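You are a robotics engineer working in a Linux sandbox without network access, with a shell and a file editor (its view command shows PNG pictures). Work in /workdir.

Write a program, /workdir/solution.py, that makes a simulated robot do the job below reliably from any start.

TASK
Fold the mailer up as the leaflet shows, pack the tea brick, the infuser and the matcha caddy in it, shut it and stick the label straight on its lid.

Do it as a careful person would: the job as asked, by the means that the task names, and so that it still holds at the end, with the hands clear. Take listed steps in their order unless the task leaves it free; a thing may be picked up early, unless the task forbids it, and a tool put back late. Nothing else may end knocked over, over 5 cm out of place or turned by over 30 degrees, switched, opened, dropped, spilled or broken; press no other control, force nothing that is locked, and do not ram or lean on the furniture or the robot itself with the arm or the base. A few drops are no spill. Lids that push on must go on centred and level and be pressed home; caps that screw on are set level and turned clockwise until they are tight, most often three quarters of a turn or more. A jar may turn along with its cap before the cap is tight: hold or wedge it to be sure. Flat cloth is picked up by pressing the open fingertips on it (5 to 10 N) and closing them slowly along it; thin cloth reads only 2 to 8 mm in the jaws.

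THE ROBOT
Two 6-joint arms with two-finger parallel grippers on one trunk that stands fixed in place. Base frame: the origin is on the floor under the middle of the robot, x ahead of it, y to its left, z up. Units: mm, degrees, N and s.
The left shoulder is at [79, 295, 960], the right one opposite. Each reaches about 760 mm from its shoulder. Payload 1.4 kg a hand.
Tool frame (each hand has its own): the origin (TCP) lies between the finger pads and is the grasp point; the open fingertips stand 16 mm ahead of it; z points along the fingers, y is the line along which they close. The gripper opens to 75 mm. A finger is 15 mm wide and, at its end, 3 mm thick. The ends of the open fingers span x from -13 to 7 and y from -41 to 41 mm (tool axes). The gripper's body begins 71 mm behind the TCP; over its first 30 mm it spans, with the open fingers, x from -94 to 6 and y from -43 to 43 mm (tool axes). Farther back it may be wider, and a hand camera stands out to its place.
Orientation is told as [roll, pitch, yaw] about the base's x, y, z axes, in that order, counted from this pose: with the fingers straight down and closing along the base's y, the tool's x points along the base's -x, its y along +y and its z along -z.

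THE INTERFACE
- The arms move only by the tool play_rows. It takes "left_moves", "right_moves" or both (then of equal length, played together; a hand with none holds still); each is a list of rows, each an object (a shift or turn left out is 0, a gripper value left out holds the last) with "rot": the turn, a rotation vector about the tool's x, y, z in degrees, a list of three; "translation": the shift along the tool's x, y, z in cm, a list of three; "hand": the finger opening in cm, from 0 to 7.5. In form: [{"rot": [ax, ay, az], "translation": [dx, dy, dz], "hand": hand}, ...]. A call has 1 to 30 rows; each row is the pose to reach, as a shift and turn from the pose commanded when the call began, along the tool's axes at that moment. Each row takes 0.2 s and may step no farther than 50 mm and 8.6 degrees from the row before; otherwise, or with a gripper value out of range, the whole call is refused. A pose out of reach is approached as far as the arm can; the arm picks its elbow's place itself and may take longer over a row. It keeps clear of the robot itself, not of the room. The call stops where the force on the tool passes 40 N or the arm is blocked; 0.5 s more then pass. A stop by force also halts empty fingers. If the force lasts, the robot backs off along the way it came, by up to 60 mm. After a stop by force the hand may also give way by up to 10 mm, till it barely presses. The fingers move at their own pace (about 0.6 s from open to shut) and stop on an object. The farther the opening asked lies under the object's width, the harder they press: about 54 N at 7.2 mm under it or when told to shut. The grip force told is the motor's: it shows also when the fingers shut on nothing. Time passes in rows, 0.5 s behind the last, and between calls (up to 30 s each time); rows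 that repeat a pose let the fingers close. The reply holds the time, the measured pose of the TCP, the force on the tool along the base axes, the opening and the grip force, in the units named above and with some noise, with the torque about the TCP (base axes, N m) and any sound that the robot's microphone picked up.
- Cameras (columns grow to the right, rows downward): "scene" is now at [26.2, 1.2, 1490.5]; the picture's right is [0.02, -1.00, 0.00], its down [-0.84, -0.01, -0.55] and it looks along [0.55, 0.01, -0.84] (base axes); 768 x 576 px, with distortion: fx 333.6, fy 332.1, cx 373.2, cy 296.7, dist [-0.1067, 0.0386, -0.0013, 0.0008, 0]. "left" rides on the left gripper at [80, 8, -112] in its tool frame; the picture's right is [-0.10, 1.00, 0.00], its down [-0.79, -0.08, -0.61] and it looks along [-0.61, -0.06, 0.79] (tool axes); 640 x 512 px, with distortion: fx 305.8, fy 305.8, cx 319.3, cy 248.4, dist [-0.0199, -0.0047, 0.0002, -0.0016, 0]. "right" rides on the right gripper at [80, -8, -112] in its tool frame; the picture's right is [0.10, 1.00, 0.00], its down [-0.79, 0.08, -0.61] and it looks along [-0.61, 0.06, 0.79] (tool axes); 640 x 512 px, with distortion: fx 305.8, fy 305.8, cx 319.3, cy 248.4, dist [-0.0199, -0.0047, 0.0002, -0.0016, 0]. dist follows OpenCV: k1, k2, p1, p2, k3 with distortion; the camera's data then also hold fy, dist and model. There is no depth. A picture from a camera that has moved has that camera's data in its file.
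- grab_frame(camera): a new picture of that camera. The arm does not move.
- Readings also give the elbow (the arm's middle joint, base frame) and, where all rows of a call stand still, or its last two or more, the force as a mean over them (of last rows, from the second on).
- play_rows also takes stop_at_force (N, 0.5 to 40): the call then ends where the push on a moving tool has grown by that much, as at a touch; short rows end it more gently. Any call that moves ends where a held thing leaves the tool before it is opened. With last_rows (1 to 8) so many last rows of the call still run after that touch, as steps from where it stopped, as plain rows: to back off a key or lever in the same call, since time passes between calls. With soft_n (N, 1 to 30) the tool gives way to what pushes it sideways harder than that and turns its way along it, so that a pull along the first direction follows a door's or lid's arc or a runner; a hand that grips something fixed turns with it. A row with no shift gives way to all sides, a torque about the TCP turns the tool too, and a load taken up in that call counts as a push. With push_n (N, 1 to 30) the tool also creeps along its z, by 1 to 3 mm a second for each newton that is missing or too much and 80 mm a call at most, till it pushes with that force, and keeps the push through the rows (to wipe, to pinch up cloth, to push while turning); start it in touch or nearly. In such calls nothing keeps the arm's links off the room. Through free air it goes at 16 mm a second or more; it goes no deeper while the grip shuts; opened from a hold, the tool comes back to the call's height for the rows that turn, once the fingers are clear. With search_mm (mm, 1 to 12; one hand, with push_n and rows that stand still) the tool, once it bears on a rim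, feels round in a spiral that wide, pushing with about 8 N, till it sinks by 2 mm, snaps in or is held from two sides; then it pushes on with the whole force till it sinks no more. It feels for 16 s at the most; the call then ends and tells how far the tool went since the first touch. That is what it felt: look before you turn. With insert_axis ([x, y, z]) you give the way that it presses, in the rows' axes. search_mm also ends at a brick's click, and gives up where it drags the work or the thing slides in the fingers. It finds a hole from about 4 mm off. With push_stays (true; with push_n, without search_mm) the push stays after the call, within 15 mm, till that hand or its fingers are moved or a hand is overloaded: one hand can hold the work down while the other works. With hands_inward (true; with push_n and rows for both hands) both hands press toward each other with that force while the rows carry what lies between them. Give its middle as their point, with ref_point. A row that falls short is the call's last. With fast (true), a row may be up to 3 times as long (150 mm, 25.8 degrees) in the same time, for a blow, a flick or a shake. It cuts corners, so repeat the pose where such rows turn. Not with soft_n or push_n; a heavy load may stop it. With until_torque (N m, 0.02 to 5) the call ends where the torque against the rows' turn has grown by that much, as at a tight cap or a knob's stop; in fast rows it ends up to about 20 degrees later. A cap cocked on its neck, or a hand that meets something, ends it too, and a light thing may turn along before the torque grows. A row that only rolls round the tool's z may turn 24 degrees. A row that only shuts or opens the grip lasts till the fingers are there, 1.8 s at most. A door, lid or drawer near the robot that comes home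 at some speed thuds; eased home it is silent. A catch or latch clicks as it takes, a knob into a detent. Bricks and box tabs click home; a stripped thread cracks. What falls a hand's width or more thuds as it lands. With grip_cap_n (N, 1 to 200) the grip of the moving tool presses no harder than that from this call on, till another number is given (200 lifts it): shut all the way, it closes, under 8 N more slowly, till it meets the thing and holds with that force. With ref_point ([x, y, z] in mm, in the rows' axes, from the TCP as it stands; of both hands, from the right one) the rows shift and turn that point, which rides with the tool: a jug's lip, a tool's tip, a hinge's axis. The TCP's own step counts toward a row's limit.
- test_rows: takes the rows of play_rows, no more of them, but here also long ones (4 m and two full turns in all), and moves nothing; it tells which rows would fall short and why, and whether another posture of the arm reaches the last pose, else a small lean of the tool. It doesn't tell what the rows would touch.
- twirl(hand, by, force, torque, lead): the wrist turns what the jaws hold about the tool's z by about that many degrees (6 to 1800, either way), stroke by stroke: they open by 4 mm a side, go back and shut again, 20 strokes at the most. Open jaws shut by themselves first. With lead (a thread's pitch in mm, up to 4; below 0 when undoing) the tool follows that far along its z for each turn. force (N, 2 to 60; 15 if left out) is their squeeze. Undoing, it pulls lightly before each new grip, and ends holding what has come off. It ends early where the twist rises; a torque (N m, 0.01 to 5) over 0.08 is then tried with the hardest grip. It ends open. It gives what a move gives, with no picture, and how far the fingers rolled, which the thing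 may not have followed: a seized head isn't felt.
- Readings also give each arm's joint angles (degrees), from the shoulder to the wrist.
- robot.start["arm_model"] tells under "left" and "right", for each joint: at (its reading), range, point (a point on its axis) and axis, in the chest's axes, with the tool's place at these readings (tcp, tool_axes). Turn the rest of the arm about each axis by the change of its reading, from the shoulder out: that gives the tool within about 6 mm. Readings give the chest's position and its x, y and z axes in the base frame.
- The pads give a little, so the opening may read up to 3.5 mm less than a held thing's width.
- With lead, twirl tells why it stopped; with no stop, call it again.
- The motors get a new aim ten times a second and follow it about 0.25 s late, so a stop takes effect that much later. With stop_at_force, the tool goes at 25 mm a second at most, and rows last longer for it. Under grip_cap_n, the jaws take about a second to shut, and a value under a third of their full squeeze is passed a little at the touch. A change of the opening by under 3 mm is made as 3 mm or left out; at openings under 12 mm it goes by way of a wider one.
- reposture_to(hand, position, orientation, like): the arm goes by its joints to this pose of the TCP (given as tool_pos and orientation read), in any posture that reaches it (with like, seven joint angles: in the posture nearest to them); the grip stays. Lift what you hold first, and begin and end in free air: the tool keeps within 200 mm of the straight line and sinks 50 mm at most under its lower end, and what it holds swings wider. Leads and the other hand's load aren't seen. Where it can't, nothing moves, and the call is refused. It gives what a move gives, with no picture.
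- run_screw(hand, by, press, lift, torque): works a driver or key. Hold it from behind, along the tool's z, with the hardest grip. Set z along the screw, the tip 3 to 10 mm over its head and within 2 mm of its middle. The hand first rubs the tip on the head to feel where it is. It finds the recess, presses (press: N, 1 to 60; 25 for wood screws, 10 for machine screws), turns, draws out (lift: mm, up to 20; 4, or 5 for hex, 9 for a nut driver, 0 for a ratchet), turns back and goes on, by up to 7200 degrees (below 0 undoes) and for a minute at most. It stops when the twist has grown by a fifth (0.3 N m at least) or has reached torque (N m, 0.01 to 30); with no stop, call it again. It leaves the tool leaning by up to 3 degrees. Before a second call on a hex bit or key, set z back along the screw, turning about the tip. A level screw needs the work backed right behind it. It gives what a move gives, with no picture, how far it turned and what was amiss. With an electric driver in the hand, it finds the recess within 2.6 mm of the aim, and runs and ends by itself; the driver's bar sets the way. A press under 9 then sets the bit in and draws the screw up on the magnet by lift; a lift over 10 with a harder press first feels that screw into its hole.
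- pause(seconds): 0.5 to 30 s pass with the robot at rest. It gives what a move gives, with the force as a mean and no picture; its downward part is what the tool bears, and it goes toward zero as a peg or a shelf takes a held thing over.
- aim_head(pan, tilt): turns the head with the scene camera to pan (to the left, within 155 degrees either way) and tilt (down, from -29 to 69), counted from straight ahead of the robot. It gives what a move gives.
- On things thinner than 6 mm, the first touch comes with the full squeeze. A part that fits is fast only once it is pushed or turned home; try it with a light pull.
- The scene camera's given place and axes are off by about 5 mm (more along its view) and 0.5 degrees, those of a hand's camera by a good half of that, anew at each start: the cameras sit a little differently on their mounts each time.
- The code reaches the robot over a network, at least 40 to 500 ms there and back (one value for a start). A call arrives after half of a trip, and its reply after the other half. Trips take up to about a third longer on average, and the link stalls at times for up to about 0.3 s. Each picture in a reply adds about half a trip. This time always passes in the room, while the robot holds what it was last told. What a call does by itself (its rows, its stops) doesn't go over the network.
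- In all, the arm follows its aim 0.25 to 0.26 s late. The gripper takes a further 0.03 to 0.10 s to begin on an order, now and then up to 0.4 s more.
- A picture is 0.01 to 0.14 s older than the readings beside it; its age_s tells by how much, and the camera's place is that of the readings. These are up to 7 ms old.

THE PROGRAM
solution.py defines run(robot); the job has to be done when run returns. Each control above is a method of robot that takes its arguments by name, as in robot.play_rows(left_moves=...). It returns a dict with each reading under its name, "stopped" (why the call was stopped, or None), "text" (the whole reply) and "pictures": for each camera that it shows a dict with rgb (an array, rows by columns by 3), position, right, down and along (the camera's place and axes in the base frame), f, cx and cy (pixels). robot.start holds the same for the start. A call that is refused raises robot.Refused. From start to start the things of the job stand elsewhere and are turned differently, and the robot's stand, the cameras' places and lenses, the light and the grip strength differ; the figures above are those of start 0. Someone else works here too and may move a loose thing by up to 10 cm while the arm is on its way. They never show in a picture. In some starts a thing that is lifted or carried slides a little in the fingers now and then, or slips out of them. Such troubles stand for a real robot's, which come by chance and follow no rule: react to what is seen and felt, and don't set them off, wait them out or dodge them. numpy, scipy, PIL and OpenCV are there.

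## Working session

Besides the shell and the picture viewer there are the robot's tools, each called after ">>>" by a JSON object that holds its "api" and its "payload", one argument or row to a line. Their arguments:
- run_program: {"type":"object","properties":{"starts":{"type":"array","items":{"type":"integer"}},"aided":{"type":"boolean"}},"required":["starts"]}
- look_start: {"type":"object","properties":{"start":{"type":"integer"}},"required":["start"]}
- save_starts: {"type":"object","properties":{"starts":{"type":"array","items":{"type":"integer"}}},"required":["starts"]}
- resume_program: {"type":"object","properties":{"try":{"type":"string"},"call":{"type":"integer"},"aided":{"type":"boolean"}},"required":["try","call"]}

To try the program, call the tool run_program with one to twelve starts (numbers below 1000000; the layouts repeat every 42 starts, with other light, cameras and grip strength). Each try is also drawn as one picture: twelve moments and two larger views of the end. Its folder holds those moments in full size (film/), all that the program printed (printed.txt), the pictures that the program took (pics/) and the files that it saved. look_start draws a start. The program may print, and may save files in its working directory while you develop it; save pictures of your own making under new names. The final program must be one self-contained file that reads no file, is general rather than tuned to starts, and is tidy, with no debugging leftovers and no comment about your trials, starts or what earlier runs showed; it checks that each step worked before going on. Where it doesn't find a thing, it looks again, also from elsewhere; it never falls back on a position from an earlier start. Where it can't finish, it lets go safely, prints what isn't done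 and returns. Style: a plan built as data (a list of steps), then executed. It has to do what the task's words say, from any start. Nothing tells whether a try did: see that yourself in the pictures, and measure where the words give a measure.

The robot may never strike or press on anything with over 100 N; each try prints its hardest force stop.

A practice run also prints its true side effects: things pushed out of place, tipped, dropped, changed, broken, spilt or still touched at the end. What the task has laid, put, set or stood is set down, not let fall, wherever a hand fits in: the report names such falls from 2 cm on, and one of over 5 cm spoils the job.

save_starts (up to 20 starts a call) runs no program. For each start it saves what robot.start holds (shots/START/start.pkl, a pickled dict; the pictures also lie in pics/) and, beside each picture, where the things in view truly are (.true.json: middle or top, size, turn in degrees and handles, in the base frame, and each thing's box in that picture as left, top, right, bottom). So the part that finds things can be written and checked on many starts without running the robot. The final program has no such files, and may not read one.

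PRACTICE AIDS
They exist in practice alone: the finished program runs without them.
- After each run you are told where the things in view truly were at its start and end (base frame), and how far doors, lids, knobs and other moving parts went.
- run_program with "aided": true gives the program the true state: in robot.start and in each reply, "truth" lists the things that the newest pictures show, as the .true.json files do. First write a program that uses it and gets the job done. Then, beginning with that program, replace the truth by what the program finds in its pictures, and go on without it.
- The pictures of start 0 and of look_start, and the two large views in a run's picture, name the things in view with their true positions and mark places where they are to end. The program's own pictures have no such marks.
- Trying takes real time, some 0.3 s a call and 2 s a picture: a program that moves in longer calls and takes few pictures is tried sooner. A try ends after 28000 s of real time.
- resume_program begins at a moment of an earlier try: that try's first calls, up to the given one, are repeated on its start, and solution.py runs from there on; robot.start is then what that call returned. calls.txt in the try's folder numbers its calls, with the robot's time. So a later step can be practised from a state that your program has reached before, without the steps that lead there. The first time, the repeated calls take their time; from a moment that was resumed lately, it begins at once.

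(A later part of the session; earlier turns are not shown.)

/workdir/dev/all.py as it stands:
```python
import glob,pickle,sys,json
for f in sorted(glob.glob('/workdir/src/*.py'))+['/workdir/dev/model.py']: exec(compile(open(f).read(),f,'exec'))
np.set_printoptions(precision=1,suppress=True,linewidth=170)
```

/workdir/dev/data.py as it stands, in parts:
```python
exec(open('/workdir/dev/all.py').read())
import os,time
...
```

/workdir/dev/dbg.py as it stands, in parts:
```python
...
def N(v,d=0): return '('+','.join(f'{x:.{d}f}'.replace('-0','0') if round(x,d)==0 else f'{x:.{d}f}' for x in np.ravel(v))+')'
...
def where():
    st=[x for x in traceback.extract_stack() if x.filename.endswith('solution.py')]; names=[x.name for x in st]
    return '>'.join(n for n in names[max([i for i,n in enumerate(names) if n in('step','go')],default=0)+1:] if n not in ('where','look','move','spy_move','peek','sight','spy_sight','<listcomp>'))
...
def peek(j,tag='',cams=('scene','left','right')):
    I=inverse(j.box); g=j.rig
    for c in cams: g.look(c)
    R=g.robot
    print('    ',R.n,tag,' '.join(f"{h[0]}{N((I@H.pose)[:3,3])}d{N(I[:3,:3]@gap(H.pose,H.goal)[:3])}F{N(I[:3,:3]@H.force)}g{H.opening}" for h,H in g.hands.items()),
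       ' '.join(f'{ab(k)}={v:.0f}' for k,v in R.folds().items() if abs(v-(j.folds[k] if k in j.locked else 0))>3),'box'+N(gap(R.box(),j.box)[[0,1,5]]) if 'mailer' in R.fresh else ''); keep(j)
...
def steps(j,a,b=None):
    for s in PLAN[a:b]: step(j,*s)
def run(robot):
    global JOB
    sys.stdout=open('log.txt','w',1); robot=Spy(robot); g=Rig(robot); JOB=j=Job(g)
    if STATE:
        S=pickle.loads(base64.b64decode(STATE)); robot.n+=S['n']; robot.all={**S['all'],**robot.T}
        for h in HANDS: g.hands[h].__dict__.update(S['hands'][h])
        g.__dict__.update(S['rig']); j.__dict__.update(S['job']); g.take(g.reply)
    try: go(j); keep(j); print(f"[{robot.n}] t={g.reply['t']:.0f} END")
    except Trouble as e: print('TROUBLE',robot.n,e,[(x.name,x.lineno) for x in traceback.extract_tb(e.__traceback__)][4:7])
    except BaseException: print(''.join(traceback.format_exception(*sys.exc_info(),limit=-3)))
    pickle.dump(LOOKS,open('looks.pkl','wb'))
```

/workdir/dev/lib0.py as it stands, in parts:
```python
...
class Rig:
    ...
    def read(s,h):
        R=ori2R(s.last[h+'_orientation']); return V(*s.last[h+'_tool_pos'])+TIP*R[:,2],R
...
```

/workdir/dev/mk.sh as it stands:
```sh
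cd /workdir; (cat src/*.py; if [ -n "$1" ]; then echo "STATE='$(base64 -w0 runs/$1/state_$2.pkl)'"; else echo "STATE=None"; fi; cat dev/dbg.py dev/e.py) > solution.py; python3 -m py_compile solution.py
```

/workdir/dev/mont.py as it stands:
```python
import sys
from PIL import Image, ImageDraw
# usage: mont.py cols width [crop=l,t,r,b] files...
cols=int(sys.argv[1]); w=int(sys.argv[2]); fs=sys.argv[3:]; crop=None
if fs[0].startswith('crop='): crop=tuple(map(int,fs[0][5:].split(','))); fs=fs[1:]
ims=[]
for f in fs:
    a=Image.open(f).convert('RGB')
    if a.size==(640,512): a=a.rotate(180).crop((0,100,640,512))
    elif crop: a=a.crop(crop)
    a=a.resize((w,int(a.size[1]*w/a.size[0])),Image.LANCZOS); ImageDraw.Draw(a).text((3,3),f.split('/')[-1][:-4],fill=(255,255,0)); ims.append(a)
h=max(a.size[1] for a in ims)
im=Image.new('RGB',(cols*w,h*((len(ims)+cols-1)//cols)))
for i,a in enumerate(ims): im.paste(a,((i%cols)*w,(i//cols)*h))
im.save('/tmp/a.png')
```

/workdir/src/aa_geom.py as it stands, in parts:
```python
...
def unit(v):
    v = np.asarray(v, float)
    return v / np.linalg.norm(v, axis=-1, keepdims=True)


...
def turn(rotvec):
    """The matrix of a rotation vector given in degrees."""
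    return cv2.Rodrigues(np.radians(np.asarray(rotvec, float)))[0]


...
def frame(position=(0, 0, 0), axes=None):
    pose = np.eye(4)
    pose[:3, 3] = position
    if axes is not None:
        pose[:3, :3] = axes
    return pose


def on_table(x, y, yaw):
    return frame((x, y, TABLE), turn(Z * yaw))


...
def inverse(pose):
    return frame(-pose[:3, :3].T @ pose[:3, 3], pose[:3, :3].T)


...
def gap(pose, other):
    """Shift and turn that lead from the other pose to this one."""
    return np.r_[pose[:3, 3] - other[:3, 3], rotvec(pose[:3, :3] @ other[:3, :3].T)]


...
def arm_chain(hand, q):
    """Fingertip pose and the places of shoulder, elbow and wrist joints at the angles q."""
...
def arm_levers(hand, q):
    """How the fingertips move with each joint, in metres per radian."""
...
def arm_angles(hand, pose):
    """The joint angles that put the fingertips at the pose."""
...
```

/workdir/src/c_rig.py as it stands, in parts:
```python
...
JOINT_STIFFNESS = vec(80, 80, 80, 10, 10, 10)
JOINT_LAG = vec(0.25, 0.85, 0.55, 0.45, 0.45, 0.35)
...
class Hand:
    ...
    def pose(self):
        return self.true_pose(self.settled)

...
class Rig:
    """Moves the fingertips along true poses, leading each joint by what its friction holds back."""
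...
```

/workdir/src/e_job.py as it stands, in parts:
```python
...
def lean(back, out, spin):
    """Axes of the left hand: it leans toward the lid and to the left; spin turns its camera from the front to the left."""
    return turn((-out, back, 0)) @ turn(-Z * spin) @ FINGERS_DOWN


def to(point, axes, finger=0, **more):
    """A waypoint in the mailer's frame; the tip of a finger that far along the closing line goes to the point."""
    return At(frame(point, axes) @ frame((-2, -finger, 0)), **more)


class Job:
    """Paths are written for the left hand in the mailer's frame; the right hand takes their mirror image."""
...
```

>>> {"api": "run_program", "payload": {
  "starts": [0,5,6,14],
  "aided": true
}}

```text
start 0: the program ran to its end; ended at 115 s after 59 calls; force stops 1, the hardest at 40 N; side effects: to box is still touched; to box front is still touched; picture: runs/076_start0/film.png
truly, at the start (base frame, mm): mailer middle [475.0, 54.0, 741.0], turned -97.0 degrees; tea brick middle [488.0, 349.0, 755.0], turned -79.0 degrees; mailer inside top [479.0, 53.0, 743.0], turned -97.0 degrees; infuser middle [569.0, 364.0, 757.0], turned -83.0 degrees; matcha caddy middle [407.0, 348.0, 757.0], turned -83.0 degrees; label middle [472.0, -301.0, 815.0], turned -129.0 degrees; mailer right front ear middle [380.0, -50.0, 741.0], turned to -0.0 degrees (shut 90.0, open 0.0); mailer front wall middle [393.0, 63.0, 741.0], turned to 0.0 degrees (shut 90.0, open 0.0); mailer left front ear middle [407.0, 177.0, 741.0], turned to -0.0 degrees (shut 90.0, open 0.0); mailer right outer wall middle [460.0, -67.0, 741.0], turned to -0.0 degrees (shut 90.0, open 0.0); mailer right wall top middle [457.0, -97.0, 741.0], turned to 0.0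 degrees (shut 90.0, open 0.0); mailer right inner wall middle [453.0, -127.0, 741.0], turned to 0.0 degrees (shut 90.0, open 0.0); mailer left wall top middle [493.0, 204.0, 741.0], turned to 0.0 degrees (shut 90.0, open 0.0); mailer left inner wall middle [496.0, 234.0, 741.0], turned to 0.0 degrees (shut 90.0, open 0.0); mailer left outer wall middle [489.0, 174.0, 741.0], turned to -0.0 degrees (shut 90.0, open 0.0); order tray middle [492.0, 354.0, 744.0], turned -83.0 degrees
truly, at the end (base frame, mm): mailer middle [430.0, 0.0, 741.0], turned -71.0 degrees; tea brick middle [488.0, 349.0, 755.0], turned -79.0 degrees; mailer inside top [434.0, 1.0, 743.0], turned -71.0 degrees; infuser middle [569.0, 364.0, 757.0], turned -83.0 degrees; matcha caddy middle [407.0, 348.0, 757.0], turned -83.0 degrees; label middle [472.0, -301.0, 815.0], turned -129.0 degrees; mailer front wall middle [352.0, -27.0, 742.0], turned to 0.1 degrees (shut 90.0, open 0.0); mailer left front ear middle [316.0, 81.0, 742.0], turned to 0.1 degrees (shut 90.0, open 0.0); mailer left outer wall middle [391.0, 114.0, 742.0], turned to 0.1 degrees (shut 90.0, open 0.0); mailer left wall top middle [381.0, 143.0, 742.0], turned to 0.5 degrees (shut 90.0, open 0.0); mailer right front ear middle [390.0, -135.0, 742.0], turned to 0.1 degrees (shut 90.0, open 0.0); mailer back wall middle [509.0, 26.0, 742.0], turned to 0.0 degrees (shut 90.0, open 0.0); mailer left inner wall middle [372.0, 172.0, 742.0], turned to -0.0 degrees (shut 90.0, open 0.0); mailer right inner wall middle [489.0, -173.0, 742.0], turned to 0.0 degrees (shut 90.0, open 0.0); mailer right outer wall middle [469.0, -115.0, 741.0], turned to 0.0 degrees (shut 90.0, open 0.0); mailer right wall top middle [479.0, -144.0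, 742.0], turned to 0.5 degrees (shut 90.0, open 0.0)
truly, parts that move: mailer right front ear turns from 90 (shut) to 0 (open) degrees: -0 at the start, -0 to 0.1 on the way, 0.1 at the end; mailer front wall turns from 90 (shut) to 0 (open) degrees: 0 at the start, 0 to 0.1 on the way, 0.1 at the end; mailer left front ear turns from 90 (shut) to 0 (open) degrees: -0 at the start, -0 to 0.1 on the way, 0.1 at the end; mailer right outer wall turns from 90 (shut) to 0 (open) degrees: -0 at the start, -0 to -0 on the way, 0 at the end; mailer right wall top turns from 90 (shut) to 0 (open) degrees: 0 at the start, 0 to 0.5 on the way, 0.5 at the end; mailer right inner wall turns from 90 (shut) to 0 (open) degrees: 0 at the start, 0 to 0 on the way, 0 at the end; mailer left wall top turns from 90 (shut) to 0 (open) degrees: 0 at the start, 0 to 0.5 on the way, 0.5 at the end; mailer left inner wall turns from 90 (shut) to 0 (open) degrees: 0 at the start, 0 to 0 on the way, -0 at the end

start 5: the program ran to its end; ended at 15 s after 9 calls; force stops 1, the hardest at 40 N; side effects: none; picture: runs/076_start5/film.png
truly, at the start (base frame, mm): mailer middle [302.0, 72.0, 741.0], turned -120.0 degrees; tea brick middle [383.0, 369.0, 755.0], turned -99.0 degrees; mailer inside top [305.0, 70.0, 743.0], turned -120.0 degrees; infuser middle [465.0, 354.0, 757.0], turned -103.0 degrees; matcha caddy middle [307.0, 396.0, 757.0], turned -103.0 degrees; label middle [368.0, -267.0, 815.0], turned -126.0 degrees; mailer right outer wall middle [241.0, -32.0, 741.0], turned to -0.0 degrees (shut 90.0, open 0.0); mailer right wall top middle [225.0, -59.0, 741.0], turned to 0.0 degrees (shut 90.0, open 0.0); mailer right back ear middle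 [315.0, -68.0, 741.0], turned to 0.0 degrees (shut 90.0, open 0.0); order tray middle [389.0, 372.0, 744.0], turned -103.0 degrees; mailer right inner wall middle [210.0, -85.0, 741.0], turned to 0.0 degrees (shut 90.0, open 0.0); mailer right front ear middle [174.0, 15.0, 741.0], turned to -0.0 degrees (shut 90.0, open 0.0); mailer back wall middle [374.0, 30.0, 741.0], turned to -0.0 degrees (shut 90.0, open 0.0); mailer front wall middle [231.0, 114.0, 741.0], turned to 0.0 degrees (shut 90.0, open 0.0); mailer right lid wing middle [393.0, -99.0, 741.0], turned to 0.0 degrees (shut 90.0, open 0.0); mailer left front ear middle [289.0, 212.0, 741.0], turned to -0.0 degrees (shut 90.0, open 0.0)
truly, at the end (base frame, mm): mailer middle [360.0, 55.0, 742.0], turned -85.0 degrees; tea brick middle [383.0, 369.0, 755.0], turned -99.0 degrees; mailer inside top [364.0, 55.0, 743.0], turned -85.0 degrees; infuser middle [465.0, 354.0, 757.0], turned -103.0 degrees; matcha caddy middle [307.0, 396.0, 757.0], turned -103.0 degrees; label middle [368.0, -267.0, 815.0], turned -126.0 degrees; mailer left back ear middle [432.0, 176.0, 742.0], turned to 0.0 degrees (shut 90.0, open 0.0); mailer right back ear middle [452.0, -52.0, 741.0], turned to -0.0 degrees (shut 90.0, open 0.0); mailer right lid wing middle [534.0, -32.0, 742.0], turned to 0.1 degrees (shut 90.0, open 0.0); mailer left outer wall middle [350.0, 176.0, 742.0], turned to 0.0 degrees (shut 90.0, open 0.0); mailer left wall top middle [347.0, 206.0, 742.0], turned to -0.0 degrees (shut 90.0, open 0.0); mailer left lid wing middle [516.0, 171.0, 742.0], turned to 0.1 degrees (shut 90.0, open 0.0); mailer left inner wall middle [345.0, 237.0, 742.0], turned to -0.0 degrees (shut 90.0, open 0.0); mailer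 right outer wall middle [371.0, -65.0, 742.0], turned to 0.0 degrees (shut 90.0, open 0.0); mailer back wall middle [443.0, 62.0, 741.0], turned to -0.0 degrees (shut 90.0, open 0.0); mailer right wall top middle [373.0, -96.0, 742.0], turned to -0.0 degrees (shut 90.0, open 0.0)
truly, parts that move: mailer right outer wall turns from 90 (shut) to 0 (open) degrees: -0 at the start, -0 to -0 on the way, 0 at the end; mailer right wall top turns from 90 (shut) to 0 (open) degrees: 0 at the start, 0 to 0 on the way, -0 at the end; mailer right back ear turns from 90 (shut) to 0 (open) degrees: 0 at the start, 0 to 0 on the way, -0 at the end; mailer right inner wall turns from 90 (shut) to 0 (open) degrees: 0 at the start, 0 to 0 on the way, 0 at the end; mailer right front ear turns from 90 (shut) to 0 (open) degrees: -0 at the start, -0 to -0 on the way, -0 at the end; mailer back wall turns from 90 (shut) to 0 (open) degrees: -0 at the start, -0 to -0 on the way, -0 at the end; mailer front wall turns from 90 (shut) to 0 (open) degrees: 0 at the start, 0 to 0 on the way, 0 at the end; mailer right lid wing turns from 90 (shut) to 0 (open) degrees: 0 at the start, 0 to 0.1 on the way, 0.1 at the end

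start 6: the program ran to its end; ended at 90 s after 55 calls; force stops 1, the hardest at 40 N; side effects: none; picture: runs/076_start6/film.png
truly, at the start (base frame, mm): mailer middle [332.0, 151.0, 741.0], turned -96.0 degrees; tea brick middle [434.0, 441.0, 755.0], turned -90.0 degrees; mailer inside top [336.0, 151.0, 743.0], turned -96.0 degrees; infuser middle [517.0, 439.0, 757.0], turned -94.0 degrees; matcha caddy middle [355.0, 456.0, 757.0], turned -94.0 degrees; label middle [355.0, -217.0, 815.0], turned -95.0 degrees; mailer right front ear middle [239.0, 46.0, 741.0], turned to -0.0 degrees (shut 90.0, open 0.0); mailer right outer wall middle [319.0, 31.0, 741.0], turned to -0.0 degrees (shut 90.0, open 0.0); mailer right wall top middle [316.0, 0.0, 741.0], turned to 0.0 degrees (shut 90.0, open 0.0); mailer right inner wall middle [313.0, -30.0, 741.0], turned to 0.0 degrees (shut 90.0, open 0.0); mailer front wall middle [249.0, 160.0, 741.0], turned to 0.0 degrees (shut 90.0, open 0.0); mailer right back ear middle [401.0, 29.0, 741.0], turned to 0.0 degrees (shut 90.0, open 0.0); mailer left inner wall middle [350.0, 332.0, 741.0], turned to 0.0 degrees (shut 90.0, open 0.0); mailer left wall top middle [347.0, 302.0, 741.0], turned to 0.0 degrees (shut 90.0, open 0.0); mailer left outer wall middle [344.0, 271.0, 741.0], turned to -0.0 degrees (shut 90.0, open 0.0); mailer left front ear middle [262.0, 273.0, 741.0], turned to -0.0 degrees (shut 90.0, open 0.0)
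truly, at the end (base frame, mm): mailer middle [383.0, 92.0, 742.0], turned -74.0 degrees; mailer inside top [387.0, 93.0, 743.0], turned -74.0 degrees; infuser middle [517.0, 439.0, 757.0], turned -94.0 degrees; label middle [355.0, -217.0, 815.0], turned -95.0 degrees; mailer front wall middle [305.0, 70.0, 751.0], turned to 20.8 degrees (shut 90.0, open 0.0); mailer left front ear middle [275.0, 180.0, 751.0], turned to 0.0 degrees (shut 90.0, open 0.0); mailer left outer wall middle [350.0, 208.0, 742.0], turned to 0.4 degrees (shut 90.0, open 0.0); mailer left wall top middle [341.0, 238.0, 742.0], turned to -0.0 degrees (shut 90.0, open 0.0); label feeder middle [395.0, -220.0, 777.0], turned -95.0 degrees; mailer right inner wall middle [434.0, -83.0, 742.0], turned to 0.0 degrees (shut 90.0, open 0.0); mailer right front ear middle [338.0, -40.0, 751.0], turned to 0.1 degrees (shut 90.0, open 0.0); mailer right wall top middle [425.0, -54.0, 742.0], turned to 0.0 degrees (shut 90.0, open 0.0); mailer back wall middle [463.0, 115.0, 742.0], turned to -0.0 degrees (shut 90.0, open 0.0); mailer left inner wall middle [333.0, 267.0, 742.0], turned to -0.0 degrees (shut 90.0, open 0.0); mailer right outer wall middle [417.0, -24.0, 742.0], turned to 0.0 degrees (shut 90.0, open 0.0); mailer left back ear middle [430.0, 225.0, 742.0], turned to 0.2 degrees (shut 90.0, open 0.0)
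truly, parts that move: mailer right front ear turns from 90 (shut) to 0 (open) degrees: -0 at the start, -0 to 0.1 on the way, 0.1 at the end; mailer right outer wall turns from 90 (shut) to 0 (open) degrees: -0 at the start, -0 to -0 on the way, 0 at the end; mailer right wall top turns from 90 (shut) to 0 (open) degrees: 0 at the start, 0 to 0 on the way, 0 at the end; mailer right inner wall turns from 90 (shut) to 0 (open) degrees: 0 at the start, 0 to 0 on the way, 0 at the end; mailer front wall turns from 90 (shut) to 0 (open) degrees: 0 at the start, 0 to 20.8 on the way, 20.8 at the end; mailer right back ear turns from 90 (shut) to 0 (open) degrees: 0 at the start, 0 to 0 on the way, -0 at the end; mailer left inner wall turns from 90 (shut) to 0 (open) degrees: 0 at the start, 0 to 0 on the way, -0 at the end; mailer left wall top turns from 90 (shut) to 0 (open) degrees: 0 at the start, 0 to 0 on the way, -0 at the end

start 14: the program ran to its end; ended at 211 s after 111 calls; force stops 0; side effects: none; picture: runs/076_start14/film.png
truly, at the start (base frame, mm): mailer middle [350.0, -131.0, 741.0], turned -89.0 degrees; tea brick middle [367.0, 269.0, 755.0], turned -49.0 degrees; mailer inside top [354.0, -131.0, 743.0], turned -89.0 degrees; infuser middle [431.0, 322.0, 757.0], turned -53.0 degrees; matcha caddy middle [298.0, 228.0, 757.0], turned -53.0 degrees; label middle [357.0, -416.0, 815.0], turned -94.0 degrees; mailer front wall middle [267.0, -132.0, 741.0], turned to 0.0 degrees (shut 90.0, open 0.0); order tray middle [369.0, 275.0, 744.0], turned -53.0 degrees; mailer left front ear middle [267.0, -18.0, 741.0], turned to -0.0 degrees (shut 90.0, open 0.0); mailer left outer wall middle [348.0, -10.0, 741.0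], turned to -0.0 degrees (shut 90.0, open 0.0); mailer back wall middle [433.0, -130.0, 741.0], turned to -0.0 degrees (shut 90.0, open 0.0); mailer right front ear middle [269.0, -246.0, 741.0], turned to -0.0 degrees (shut 90.0, open 0.0); mailer right outer wall middle [351.0, -252.0, 741.0], turned to -0.0 degrees (shut 90.0, open 0.0); mailer left wall top middle [348.0, 21.0, 741.0], turned to 0.0 degrees (shut 90.0, open 0.0); mailer left inner wall middle [348.0, 51.0, 741.0], turned to 0.0 degrees (shut 90.0, open 0.0); mailer left back ear middle [430.0, -16.0, 741.0], turned to 0.0 degrees (shut 90.0, open 0.0)
truly, at the end (base frame, mm): mailer middle [418.0, -63.0, 742.0], turned -70.0 degrees; tea brick middle [367.0, 269.0, 755.0], turned -49.0 degrees; mailer inside top [422.0, -61.0, 743.0], turned -70.0 degrees; infuser middle [431.0, 322.0, 757.0], turned -53.0 degrees; matcha caddy middle [298.0, 228.0, 757.0], turned -53.0 degrees; label middle [357.0, -416.0, 815.0], turned -94.0 degrees; mailer left lid wing middle [424.0, 48.0, 851.0], turned to 6.5 degrees (shut 90.0, open 0.0); mailer right front ear middle [394.0, -193.0, 765.0], turned to -1.0 degrees (shut 90.0, open 0.0); mailer left inner wall middle [356.0, 109.0, 742.0], turned to 0.0 degrees (shut 90.0, open 0.0); mailer left back ear middle [444.0, 63.0, 769.0], turned to -36.6 degrees (shut 90.0, open 0.0); mailer left wall top middle [367.0, 80.0, 742.0], turned to 0.3 degrees (shut 90.0, open 0.0); mailer right lid wing middle [495.0, -144.0, 851.0], turned to 0.1 degrees (shut 90.0, open 0.0); mailer left outer wall middle [377.0, 51.0, 742.0], turned to 0.0 degrees (shut 90.0, open 0.0); mailer right inner wall middle [479.0, -234.0, 742.0], turned to -0.0 degrees (shut 90.0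, open 0.0); mailer right wall top middle [469.0, -206.0, 742.0], turned to 1.3 degrees (shut 90.0, open 0.0); label feeder middle [396.0, -419.0, 777.0], turned -94.0 degrees
truly, parts that move: mailer front wall turns from 90 (shut) to 0 (open) degrees: 0 at the start, 0 to 136.8 on the way, 65.5 at the end; mailer left front ear turns from 90 (shut) to 0 (open) degrees: -0 at the start, -3.3 to -0 on the way, -1 at the end; mailer left outer wall turns from 90 (shut) to 0 (open) degrees: -0 at the start, -0 to 0.7 on the way, 0 at the end; mailer back wall turns from 90 (shut) to 0 (open) degrees: -0 at the start, -0.4 to 160.9 on the way, 160.9 at the end; mailer right front ear turns from 90 (shut) to 0 (open) degrees: -0 at the start, -3.3 to 1.1 on the way, -1 at the end; mailer right outer wall turns from 90 (shut) to 0 (open) degrees: -0 at the start, -0.1 to 2.3 on the way, -0.1 at the end; mailer left wall top turns from 90 (shut) to 0 (open) degrees: 0 at the start, 0 to 0.3 on the way, 0.3 at the end; mailer left inner wall turns from 90 (shut) to 0 (open) degrees: 0 at the start, 0 to 0 on the way, 0 at the end
```

```bash
cd /workdir; sh dev/l
```

```text
== runs/076_start0
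[0] t=0 survey
[5] t=4 bring_blank
  10 sight (80) (449,13,15) d(12,9,-1)  
  15 sight (81) (441,10,19) d(12,9,0)  
[15] t=34 calibrate left
  33 sight (80) (441,10,18) d(12,9,-1)  
[33] t=64 calibrate right
  51 sight (81) (441,10,18) d(12,9,-1)  
[51] t=98 prise_front
  55 sight (80,86,82) (441,10,18) d(12,9,-1) f=-0 
   NOTE 58 ['stopped in row 3 (left hand): the force on the tool passed its limit at 40 N (the readings are from after the stop); the commanded pose is now the mea']
TROUBLE 59 stopped in row 3 (left hand): the force on the tool passed its limit at 40 N (the readings are from after the stop); the commanded pose is now the measured one [('prise_front', 935), ('move', 776), ('spy_move', 1084)]
== runs/076_start14
[0] t=0 survey
[5] t=4 bring_blank
  10 sight (80) (399,-63,19) d(5,7,0)  
[10] t=18 calibrate left
  28 sight (80) (399,-63,19) d(5,7,0)  
[28] t=43 calibrate right
  46 sight (80) (399,-63,19) d(5,7,0)  
[46] t=69 prise_front
  50 sight (79,89,82) (400,-63,19) d(6,7,0) f=1 
  61 sight (78,89,81) (399,-63,19) d(5,7,1) f=17 
[61] t=101 lift_lid
  64 sight (76,73) (399,-63,18) d(6,7,0) f=9 tilt=10? !b=30 !l=-20
  73 sight (79,89,83) (399,-62,19) d(5,8,0) f=13 b=42 l=2 lw=11 
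[73] t=132 bring_blank
  78 sight (84) (423,-56,20) d(5,8,0) f=14 b=41? l=3? lw=11? 
[78] t=144 crease_front
  93 sight (81,79,74) (424,-56,20) d(5,7,0) f=78 b=41 l=-0 lw=10 
[93] t=175 crease_back
  111 sight (66,72,65) (423,-55,20) d(5,8,0) f=66 b=95 l=0/-2 lw=5/6 !lbe=-37
[111] t=211 END
== runs/076_start5
[0] t=0 survey
[5] t=4 bring_blank
   NOTE 7 ['stopped in row 6 (right hand): the force on the tool passed its limit at 40 N (the readings are from after the stop); the commanded pose is now the me']
TROUBLE 9 stopped in row 6 (right hand): the force on the tool passed its limit at 40 N (the readings are from after the stop); the commanded pose is now the measured one [('bring_blank', 899), ('drag', 886), ('spy_move', 1084)]
== runs/076_start6
[0] t=0 survey
[5] t=4 bring_blank
  10 sight (81) (391,94,16) d(7,2,0)  
[10] t=18 calibrate left
  28 sight (81) (391,94,16) d(7,2,0)  
[28] t=41 calibrate right
  46 sight (81) (391,94,16) d(7,2,0)  
[46] t=66 prise_front
  50 sight (79,88,86) (391,94,16) d(7,2,0) f=0 
   NOTE 54 ['stopped in row 30 (left hand): the force on the tool passed its limit at 40 N (the readings are from after the stop); the commanded pose is now the me']
TROUBLE 55 stopped in row 30 (left hand): the force on the tool passed its limit at 40 N (the readings are from after the stop); the commanded pose is now the measured one [('prise_front', 936), ('move', 776), ('spy_move', 1084)]
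```

```bash
cd /workdir; ls -l --time-style=full-iso runs/076_*/log.txt runs/076_*/film.png runs/076_start14/state* runs/076_start5/state* runs/076_start0/state*| awk '{print $7,$9}'; ls runs/076_start5/film; cat runs/076_start5/calls.txt; python3 dev/mont.py 3 600 $(ls runs/076_start5/film/* | tail -6)
```

```text
00:00:00.000000000 runs/076_start0/film.png
05:41:52.961370060 runs/076_start0/log.txt
05:37:42.813116322 runs/076_start0/state_0.pkl
05:39:02.635236423 runs/076_start0/state_15.pkl
05:40:08.023399278 runs/076_start0/state_33.pkl
05:37:55.849153543 runs/076_start0/state_5.pkl
05:41:16.505854800 runs/076_start0/state_51.pkl
00:00:00.000000000 runs/076_start14/film.png
05:46:09.124773725 runs/076_start14/log.txt
05:37:35.968190619 runs/076_start14/state_0.pkl
05:38:23.410205701 runs/076_start14/state_10.pkl
05:46:09.124773725 runs/076_start14/state_111.pkl
05:39:17.743680174 runs/076_start14/state_28.pkl
05:40:19.997654252 runs/076_start14/state_46.pkl
05:37:47.285330983 runs/076_start14/state_5.pkl
05:41:35.093429313 runs/076_start14/state_61.pkl
05:42:57.992726829 runs/076_start14/state_73.pkl
05:43:25.518999629 runs/076_start14/state_78.pkl
05:44:39.710358209 runs/076_start14/state_93.pkl
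00:00:00.000000000 runs/076_start5/film.png
05:38:14.462625021 runs/076_start5/log.txt
05:37:37.966824258 runs/076_start5/state_0.pkl
05:37:49.422312362 runs/076_start5/state_5.pkl
00:00:00.000000000 runs/076_start6/film.png
05:41:10.155917389 runs/076_start6/log.txt
00_0s.png
01_0s.png
02_4s.png
03_4s.png
04_4s.png
05_4s.png
06_11s.png
07_11s.png
08_11s.png
09_11s.png
10_15s.png
11_15s.png
1 2.8 s play_rows
2 3.9 s aim_head
3 4.0 s grab_frame
4 4.1 s grab_frame
5 4.3 s grab_frame
6 11.4 s play_rows
7 13.1 s play_rows
8 13.9 s reposture_to
9 14.7 s reposture_to
```

View /tmp/a.png

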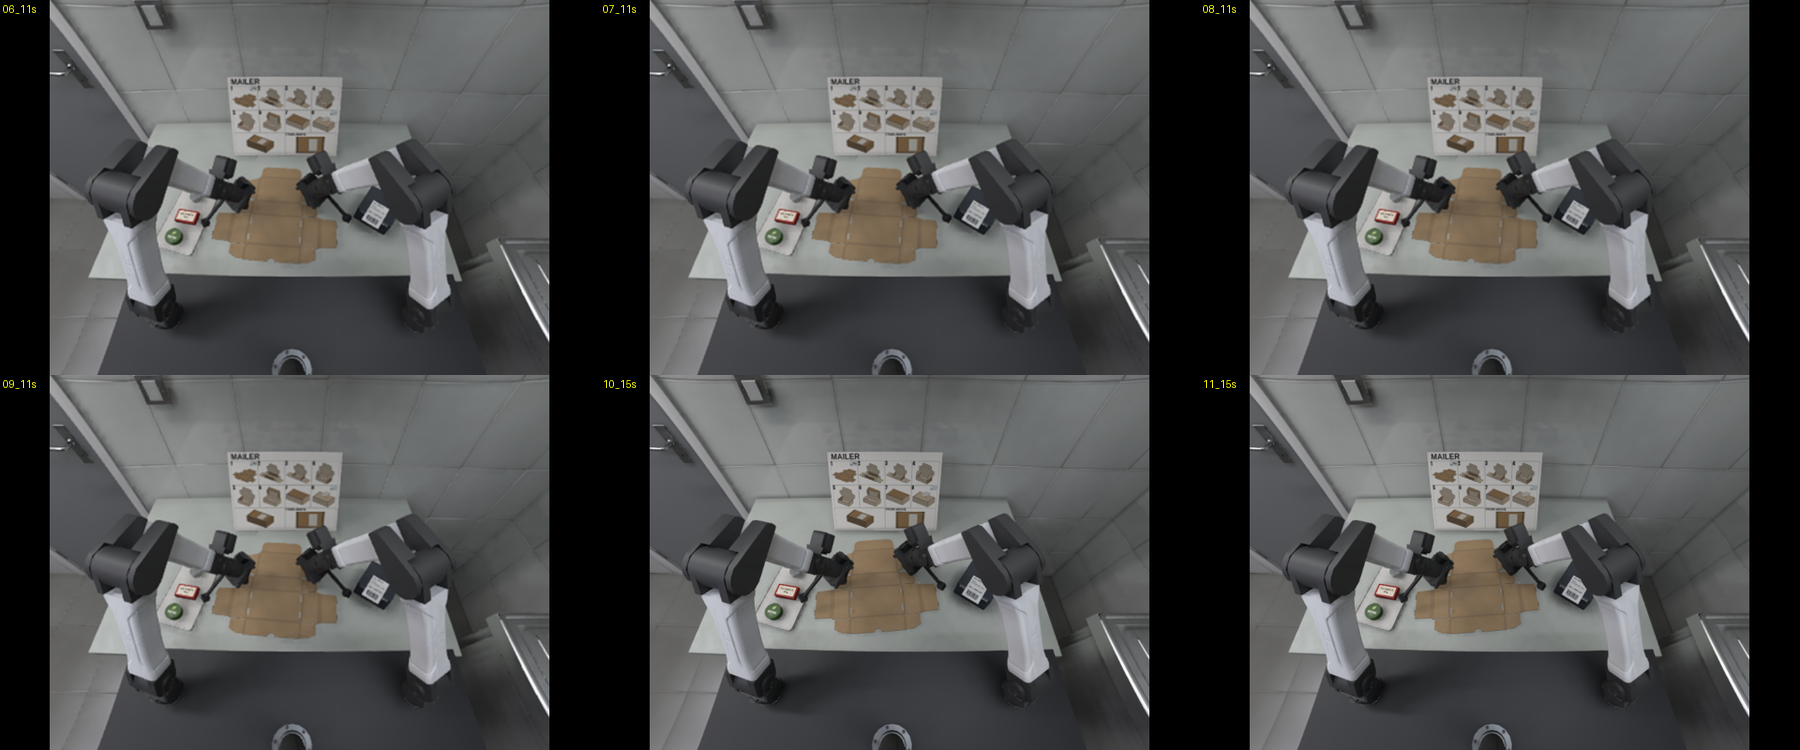

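```bash
cd /workdir; cat >> dev/dbg.py <<'E'
def hands(j,tag=''):
    I=inverse(j.box); print('    ',j.rig.robot.n,tag,' '.join(f"{h[0]}{N((I@H.pose)[:3,3])}d{N(I[:3,:3]@gap(H.pose,H.goal)[:3])}P{N(I[:3,:3]@H.push)}F{N(I[:3,:3]@H.force)}g{H.opening}" for h,H in j.hands.items()))
SPLIT={}
_play=Rig.play
def spy_play(g,rows,options):
    w=where(); n=[v for k,v in SPLIT.items() if k in w and 'stand_back' not in w and 'inspect' not in w]
    if not n: return _play(g,rows,options)
    r=_play(g,{h:s[:n[0]] for h,s in rows.items()},options); hands(JOB); return r
Rig.play=spy_play
E
cat > dev/e.py <<'E'
def go(j):
    SPLIT['drag']=3; j.stand_back=lambda:1/0; steps(j,1,2)
E
sh dev/mk.sh 076_start5 5
```

```text
(no output)
```

>>> {"api": "resume_program", "payload": {
  "try": "076_start5",
  "call": 5,
  "aided": true
}}

```text
start 5: the program ran to its end; ended at 4 s after 0 calls; force stops 0; side effects: none; picture: runs/077_start5/film.png
truly, at the start (base frame, mm): mailer middle [302.0, 72.0, 741.0], turned -120.0 degrees; tea brick middle [383.0, 369.0, 755.0], turned -99.0 degrees; mailer inside top [305.0, 70.0, 743.0], turned -120.0 degrees; infuser middle [465.0, 354.0, 757.0], turned -103.0 degrees; matcha caddy middle [307.0, 396.0, 757.0], turned -103.0 degrees; label middle [368.0, -267.0, 815.0], turned -126.0 degrees; mailer right outer wall middle [241.0, -32.0, 741.0], turned to -0.0 degrees (shut 90.0, open 0.0); mailer right wall top middle [225.0, -59.0, 741.0], turned to 0.0 degrees (shut 90.0, open 0.0); mailer right back ear middle [315.0, -68.0, 741.0], turned to 0.0 degrees (shut 90.0, open 0.0); order tray middle [389.0, 372.0, 744.0], turned -103.0 degrees; mailer right inner wall middle [210.0, -85.0, 741.0], turned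 to 0.0 degrees (shut 90.0, open 0.0); mailer right front ear middle [174.0, 15.0, 741.0], turned to -0.0 degrees (shut 90.0, open 0.0); mailer back wall middle [374.0, 30.0, 741.0], turned to -0.0 degrees (shut 90.0, open 0.0); mailer front wall middle [231.0, 114.0, 741.0], turned to 0.0 degrees (shut 90.0, open 0.0); mailer right lid wing middle [393.0, -99.0, 741.0], turned to 0.0 degrees (shut 90.0, open 0.0); mailer left front ear middle [289.0, 212.0, 741.0], turned to -0.0 degrees (shut 90.0, open 0.0)
truly, at the end (base frame, mm): mailer middle [302.0, 72.0, 741.0], turned -120.0 degrees; tea brick middle [383.0, 369.0, 755.0], turned -99.0 degrees; mailer inside top [305.0, 70.0, 743.0], turned -120.0 degrees; infuser middle [465.0, 354.0, 757.0], turned -103.0 degrees; matcha caddy middle [307.0, 396.0, 757.0], turned -103.0 degrees; label middle [368.0, -267.0, 815.0], turned -126.0 degrees; order tray middle [389.0, 372.0, 744.0], turned -103.0 degrees; label feeder middle [400.0, -290.0, 777.0], turned -126.0 degrees; mailer left front ear middle [289.0, 212.0, 741.0], turned to -0.0 degrees (shut 90.0, open 0.0); mailer left inner wall middle [394.0, 229.0, 741.0], turned to 0.0 degrees (shut 90.0, open 0.0); mailer left wall top middle [379.0, 203.0, 741.0], turned to 0.0 degrees (shut 90.0, open 0.0); mailer left outer wall middle [363.0, 177.0, 741.0], turned to -0.0 degrees (shut 90.0, open 0.0); mailer front wall middle [231.0, 114.0, 741.0], turned to 0.0 degrees (shut 90.0, open 0.0); mailer left back ear middle [430.0, 130.0, 741.0], turned to 0.0 degrees (shut 90.0, open 0.0)
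truly, parts that move: mailer right outer wall turns from 90 (shut) to 0 (open) degrees: -0 at the start, -0 to -0 on the way, -0 at the end; mailer right wall top turns from 90 (shut) to 0 (open) degrees: 0 at the start, 0 to 0 on the way, 0 at the end; mailer right back ear turns from 90 (shut) to 0 (open) degrees: 0 at the start, 0 to 0 on the way, 0 at the end; mailer right inner wall turns from 90 (shut) to 0 (open) degrees: 0 at the start, 0 to 0 on the way, 0 at the end; mailer right front ear turns from 90 (shut) to 0 (open) degrees: -0 at the start, -0 to -0 on the way, -0 at the end; mailer back wall turns from 90 (shut) to 0 (open) degrees: -0 at the start, -0 to -0 on the way, -0 at the end; mailer front wall turns from 90 (shut) to 0 (open) degrees: 0 at the start, 0 to 0 on the way, 0 at the end; mailer right lid wing turns from 90 (shut) to 0 (open) degrees: 0 at the start, 0 to 0 on the way, 0 at the end
```

```bash
cd /workdir; sh dev/l | head -20
```

```text
== runs/077_start5
Traceback (most recent call last):
  File "solution.py", line 1091, in steps
    for s in PLAN[a:b]: step(j,*s)
                        ~~~~^^^^^^
  File "solution.py", line 1089, in step
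    keep(j); print(f"[{j.rig.robot.n}] t={j.rig.reply['t']:.0f}",action.__name__,*args); action(j,*args)
    ~~~~^^^
  File "solution.py", line 1075, in keep
    g=j.rig; pickle.dump(dict(n=g.robot.n,hands={h:H.__dict__ for h,H in g.hands.items()},all=g.robot.all,rig=dict(tints=g.tints,head_error=g.head_error),job={k:v for k,v in j.__dict__.items() if k not in('rig','hands')}),open(f'state_{g.robot.n}.pkl','wb'))
             ~~~~~~~~~~~^^^^^^^^^^^^^^^^^^^^^^^^^^^^^^^^^^^^^^^^^^^^^^^^^^^^^^^^^^^^^^^^^^^^^^^^^^^^^^^^^^^^^^^^^^^^^^^^^^^^^^^^^^^^^^^^^^^^^^^^^^^^^^^^^^^^^^^^^^^^^^^^^^^^^^^^^^^^^^^^^^^^^^^^^^^^^^^^^^^^^^^^^^^^^^^^^^^^^^^^^^^^^^^^^^^^^^^^^^^^^^^^^^^^^^^^^^
AttributeError: Can't get local object 'go.<locals>.<lambda>'
```

```bash
cd /workdir; sed -i 's/j.stand_back=lambda:1\/0/Job.stand_back=lambda s:require(0,"")/' dev/e.py; sed -i "s/print(''.join(traceback.format_exception(\*sys.exc_info(),limit=-3)))/print('\\\\n'.join(l[:160] for l in traceback.format_exc(limit=-3).split('\\\\n') if l.strip(' ~^')))/" dev/dbg.py; sh dev/mk.sh 076_start5 5
```

```text
(no output)
```

>>> {"api": "resume_program", "payload": {
  "try": "076_start5",
  "call": 5,
  "aided": true
}}

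```text
start 5: the program ran to its end; ended at 24 s after 16 calls; force stops 0; side effects: none; picture: runs/078_start5/film.png
truly, at the start (base frame, mm): mailer middle [302.0, 72.0, 741.0], turned -120.0 degrees; tea brick middle [383.0, 369.0, 755.0], turned -99.0 degrees; mailer inside top [305.0, 70.0, 743.0], turned -120.0 degrees; infuser middle [465.0, 354.0, 757.0], turned -103.0 degrees; matcha caddy middle [307.0, 396.0, 757.0], turned -103.0 degrees; label middle [368.0, -267.0, 815.0], turned -126.0 degrees; mailer right outer wall middle [241.0, -32.0, 741.0], turned to -0.0 degrees (shut 90.0, open 0.0); mailer right wall top middle [225.0, -59.0, 741.0], turned to 0.0 degrees (shut 90.0, open 0.0); mailer right back ear middle [315.0, -68.0, 741.0], turned to 0.0 degrees (shut 90.0, open 0.0); order tray middle [389.0, 372.0, 744.0], turned -103.0 degrees; mailer right inner wall middle [210.0, -85.0, 741.0], turned to 0.0 degrees (shut 90.0, open 0.0); mailer right front ear middle [174.0, 15.0, 741.0], turned to -0.0 degrees (shut 90.0, open 0.0); mailer back wall middle [374.0, 30.0, 741.0], turned to -0.0 degrees (shut 90.0, open 0.0); mailer front wall middle [231.0, 114.0, 741.0], turned to 0.0 degrees (shut 90.0, open 0.0); mailer right lid wing middle [393.0, -99.0, 741.0], turned to 0.0 degrees (shut 90.0, open 0.0); mailer left front ear middle [289.0, 212.0, 741.0], turned to -0.0 degrees (shut 90.0, open 0.0)
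truly, at the end (base frame, mm): mailer middle [350.0, 61.0, 742.0], turned -88.0 degrees; tea brick middle [383.0, 369.0, 755.0], turned -99.0 degrees; mailer inside top [354.0, 61.0, 743.0], turned -88.0 degrees; infuser middle [465.0, 354.0, 757.0], turned -103.0 degrees; matcha caddy middle [307.0, 396.0, 757.0], turned -103.0 degrees; label middle [368.0, -267.0, 815.0], turned -126.0 degrees; mailer right lid wing middle [519.0, -37.0, 742.0], turned to 0.1 degrees (shut 90.0, open 0.0); mailer left back ear middle [429.0, 177.0, 742.0], turned to 0.0 degrees (shut 90.0, open 0.0); mailer right back ear middle [435.0, -51.0, 742.0], turned to 0.0 degrees (shut 90.0, open 0.0); mailer left outer wall middle [347.0, 182.0, 742.0], turned to 0.1 degrees (shut 90.0, open 0.0); mailer left wall top middle [346.0, 213.0, 742.0], turned to -0.0 degrees (shut 90.0, open 0.0); mailer left lid wing middle [513.0, 167.0, 742.0], turned to 0.1 degrees (shut 90.0, open 0.0); mailer lid middle [515.0, 65.0, 742.0], turned to 0.0 degrees (shut 90.0, open 0.0); mailer back wall middle [434.0, 63.0, 741.0], turned to 0.0 degrees (shut 90.0, open 0.0); mailer left inner wall middle [345.0, 243.0, 742.0], turned to -0.0 degrees (shut 90.0, open 0.0); mailer right outer wall middle [354.0, -60.0, 742.0], turned to -0.0 degrees (shut 90.0, open 0.0)
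truly, parts that move: mailer right outer wall turns from 90 (shut) to 0 (open) degrees: -0 at the start, -0 to -0 on the way, -0 at the end; mailer right wall top turns from 90 (shut) to 0 (open) degrees: 0 at the start, 0 to 0 on the way, 0 at the end; mailer right back ear turns from 90 (shut) to 0 (open) degrees: 0 at the start, -0.1 to 0 on the way, 0 at the end; mailer right inner wall turns from 90 (shut) to 0 (open) degrees: 0 at the start, 0 to 0 on the way, 0 at the end; mailer right front ear turns from 90 (shut) to 0 (open) degrees: -0 at the start, -0 to -0 on the way, -0 at the end; mailer back wall turns from 90 (shut) to 0 (open) degrees: -0 at the start, -0 to -0 on the way, 0 at the end; mailer front wall turns from 90 (shut) to 0 (open) degrees: 0 at the start, 0 to 0 on the way, 0 at the end; mailer right lid wing turns from 90 (shut) to 0 (open) degrees: 0 at the start, 0 to 0.1 on the way, 0.1 at the end
```

```bash
cd /workdir; sh dev/l | head -20
```

```text
== runs/078_start5
[5] t=4 bring_blank
     6  l(-138,268,173)d(2,2,2)P(0,0,0)F(1,3,2)g0.0 r(201,-376,173)d(-1,1,2)P(0,0,0)F(3,0,1)g0.0
     7  l(-46,198,139)d(-1,-1,-3)P(0,0,0)F(-1,1,3)g0.0 r(148,-262,142)d(-2,-1,0)P(0,0,0)F(-1,-1,1)g0.0
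     8  l(51,131,111)d(1,0,-1)P(0,0,0)F(-6,-1,-1)g0.0 r(100,-146,113)d(1,0,0)P(0,0,0)F(-4,-5,0)g0.0
     9  l(83,109,59)d(1,1,-2)P(0,0,0)F(0,0,4)g0.0 r(81,-108,59)d(-1,0,-1)P(0,0,0)F(1,0,3)g0.0
     10  l(81,108,12)d(-1,0,-1)P(0,0,0)F(0,1,3)g0.0 r(82,-108,12)d(0,0,0)P(0,0,0)F(1,-1,2)g0.0
     11  l(76,107,-3)d(-6,-1,-6)P(0,0,-4)F(-3,0,6)g0.0 r(82,-110,5)d(0,-2,2)P(0,0,-4)F(1,1,10)g0.0
     12  l(75,109,-4)d(-5,-5,-6)P(-1,1,-8)F(4,-2,5)g0.0 r(84,-110,4)d(-16,-13,1)P(1,1,-8)F(-5,-2,14)g0.0
     13  l(68,122,-3)d(-9,-2,-6)P(-1,2,-8)F(4,0,3)g0.0 r(104,-97,4)d(-24,-16,1)P(2,2,-8)F(-6,-6,14)g0.0
     14  l(62,138,-4)d(-12,4,-6)P(-2,3,-8)F(4,-1,6)g0.0 r(145,-70,4)d(-11,-6,2)P(3,2,-8)F(-5,-7,16)g0.0
     15  l(57,145,-4)d(-12,7,-6)P(-3,4,-8)F(3,-2,3)g0.0 r(189,-40,5)d(8,3,3)P(4,3,-8)F(-3,0,4)g0.0
     16  l(52,148,-4)d(-12,10,-7)P(-3,4,-8)F(3,-1,4)g0.0 r(207,-25,2)d(4,-5,0)P(4,3,-8)F(-7,-9,13)g0.0
     17  l(49,150,-4)d(-10,10,-7)P(-3,4,-8)F(1,-2,5)g0.0 r(207,-24,1)d(-18,-27,-2)P(4,3,-8)F(-10,-17,23)g0.0
     18  l(49,150,-4)d(-10,10,-6)P(-2,3,-7)F(4,0,2)g0.0 r(208,-24,1)d(-18,-27,-1)P(3,2,-7)F(-7,-11,22)g0.0
     19  l(50,149,-3)d(-9,9,-5)P(-1,1,-3)F(0,0,0)g0.0 r(207,-24,2)d(-18,-27,-1)P(1,1,-3)F(-8,-13,18)g0.0
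     20  l(59,143,29)d(1,3,1)P(0,0,0)F(-1,-1,-2)g0.0 r(222,-4,22)d(-3,-7,-6)P(0,0,0)F(-1,0,-3)g0.0
     21  l(59,143,103)d(1,3,0)P(0,0,0)F(-1,-1,-2)g0.0 r(225,1,102)d(0,-2,-1)P(0,0,0)F(0,0,-3)g0.0
TROUBLE 21  [('bring_blank', 899), ('drag', 887), ('<lambda>', 1113)]
```

```bash
cd /workdir; cat > dev/e.py <<'E'
def go(j):
    SPLIT['prise']=2; Job.inspect=lambda s,e=():0; Job.let_go=lambda s,h:peek(s,'',['left']);  steps(j,4,5)
E
sh dev/mk.sh 076_start6 46; cat > dev/t25.py <<'E'
exec(open('/workdir/dev/all.py').read())
def rep(tag,h,pose):
    q=arm_angles(h,pose); J=arm_levers(h,q); C=1000*J/JOINT_STIFFNESS@J.T
    _,(sh,el,cu,wr,mo)=arm_chain(h,q); ac=turn(Z*q[0])[:,1]; A=np.array([Z,ac,ac,ac,unit(mo-wr),pose[:3,2]]).T
    G=np.linalg.inv(np.vstack([J,A]).T)[:3]*np.radians(JOINT_LAG)*JOINT_STIFFNESS
    print(tag,q.round(),'Cz',C[2],'fric',np.abs(G).sum(1))
for b in ((391,94,16),(441,10,18),(399,-63,19),(409,-30,18)):
    for a in ((0,20,90),(0,30,90),(0,40,90)): rep((b,a),'left',on_table(*b)@to((-75,30,3),lean(*a)).pose)
for a in ((-30,-25,-45),(-16,-42,0),(0,-42,0),(-10,-50,0)): rep(a,'right',frame((490,-40,743),lean(*a)))
E
python3 dev/t25.py
```

```text
((391, 94, 16), (0, 20, 90)) [-36.  24. 132.   8. -12.  36.] Cz [ 2.2 -1.9  1.7] fric [6.4 4.8 4.9]
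((391, 94, 16), (0, 30, 90)) [-32.  21. 140.  -5. -19.  38.] Cz [ 2.8 -2.4  2.2] fric [6.5 4.4 5.6]
((391, 94, 16), (0, 40, 90)) [-28.  21. 148. -19. -28.  39.] Cz [ 3.1 -2.6  2.7] fric [6.3 4.1 6.4]
((441, 10, 18), (0, 20, 90)) [-42.  39. 106.  18. -10.  28.] Cz [ 2.3 -2.4  2.8] fric [6.6 5.8 3.7]
((441, 10, 18), (0, 30, 90)) [-40.  34. 118.   2. -16.  29.] Cz [ 3.  -3.1  3.4] fric [6.4 5.2 4.1]
((441, 10, 18), (0, 40, 90)) [-37.  32. 127. -14. -22.  28.] Cz [ 3.5 -3.5  4.1] fric [6.1 4.7 4.5]
((399, -63, 19), (0, 20, 90)) [-54.  43.  98.  20.  -6.  16.] Cz [ 2.  -2.9  3.2] fric [5.8 7.1 3.4]
((399, -63, 19), (0, 30, 90)) [-52.  38. 112.   2.  -9.  17.] Cz [ 2.6 -3.8  3.9] fric [5.5 6.4 3.8]
((399, -63, 19), (0, 40, 90)) [-51.  35. 123. -16. -13.  16.] Cz [ 3.1 -4.4  4.7] fric [5.3 5.8 4.3]
((409, -30, 18), (0, 20, 90)) [-49.  39. 105.  17.  -8.  21.] Cz [ 2.1 -2.7  2.9] fric [6.  6.5 3.6]
((409, -30, 18), (0, 30, 90)) [-48.  35. 117.   1. -12.  22.] Cz [ 2.7 -3.5  3.5] fric [5.8 5.9 4. ]
((409, -30, 18), (0, 40, 90)) [-45.  33. 128. -17. -17.  21.] Cz [ 3.2 -4.   4.3] fric [5.6 5.4 4.5]
(-30, -25, -45) [ 30.  43. 107.  -9.   6. -13.] Cz [4.9 3.  5.7] fric [7.  4.6 3.6]
(-16, -42, 0) [18. 52. 96.  0. 34. 27.] Cz [2.9 2.5 5.3] fric [8.1 2.9 3.5]
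(0, -42, 0) [16. 64. 70. 32. 40. 21.] Cz [1.5 2.2 5. ] fric [11.6  2.9  3. ]
(-10, -50, 0) [15. 57. 90.  4. 44. 27.] Cz [2.1 2.2 5.4] fric [8.7 2.4 3.7]
```

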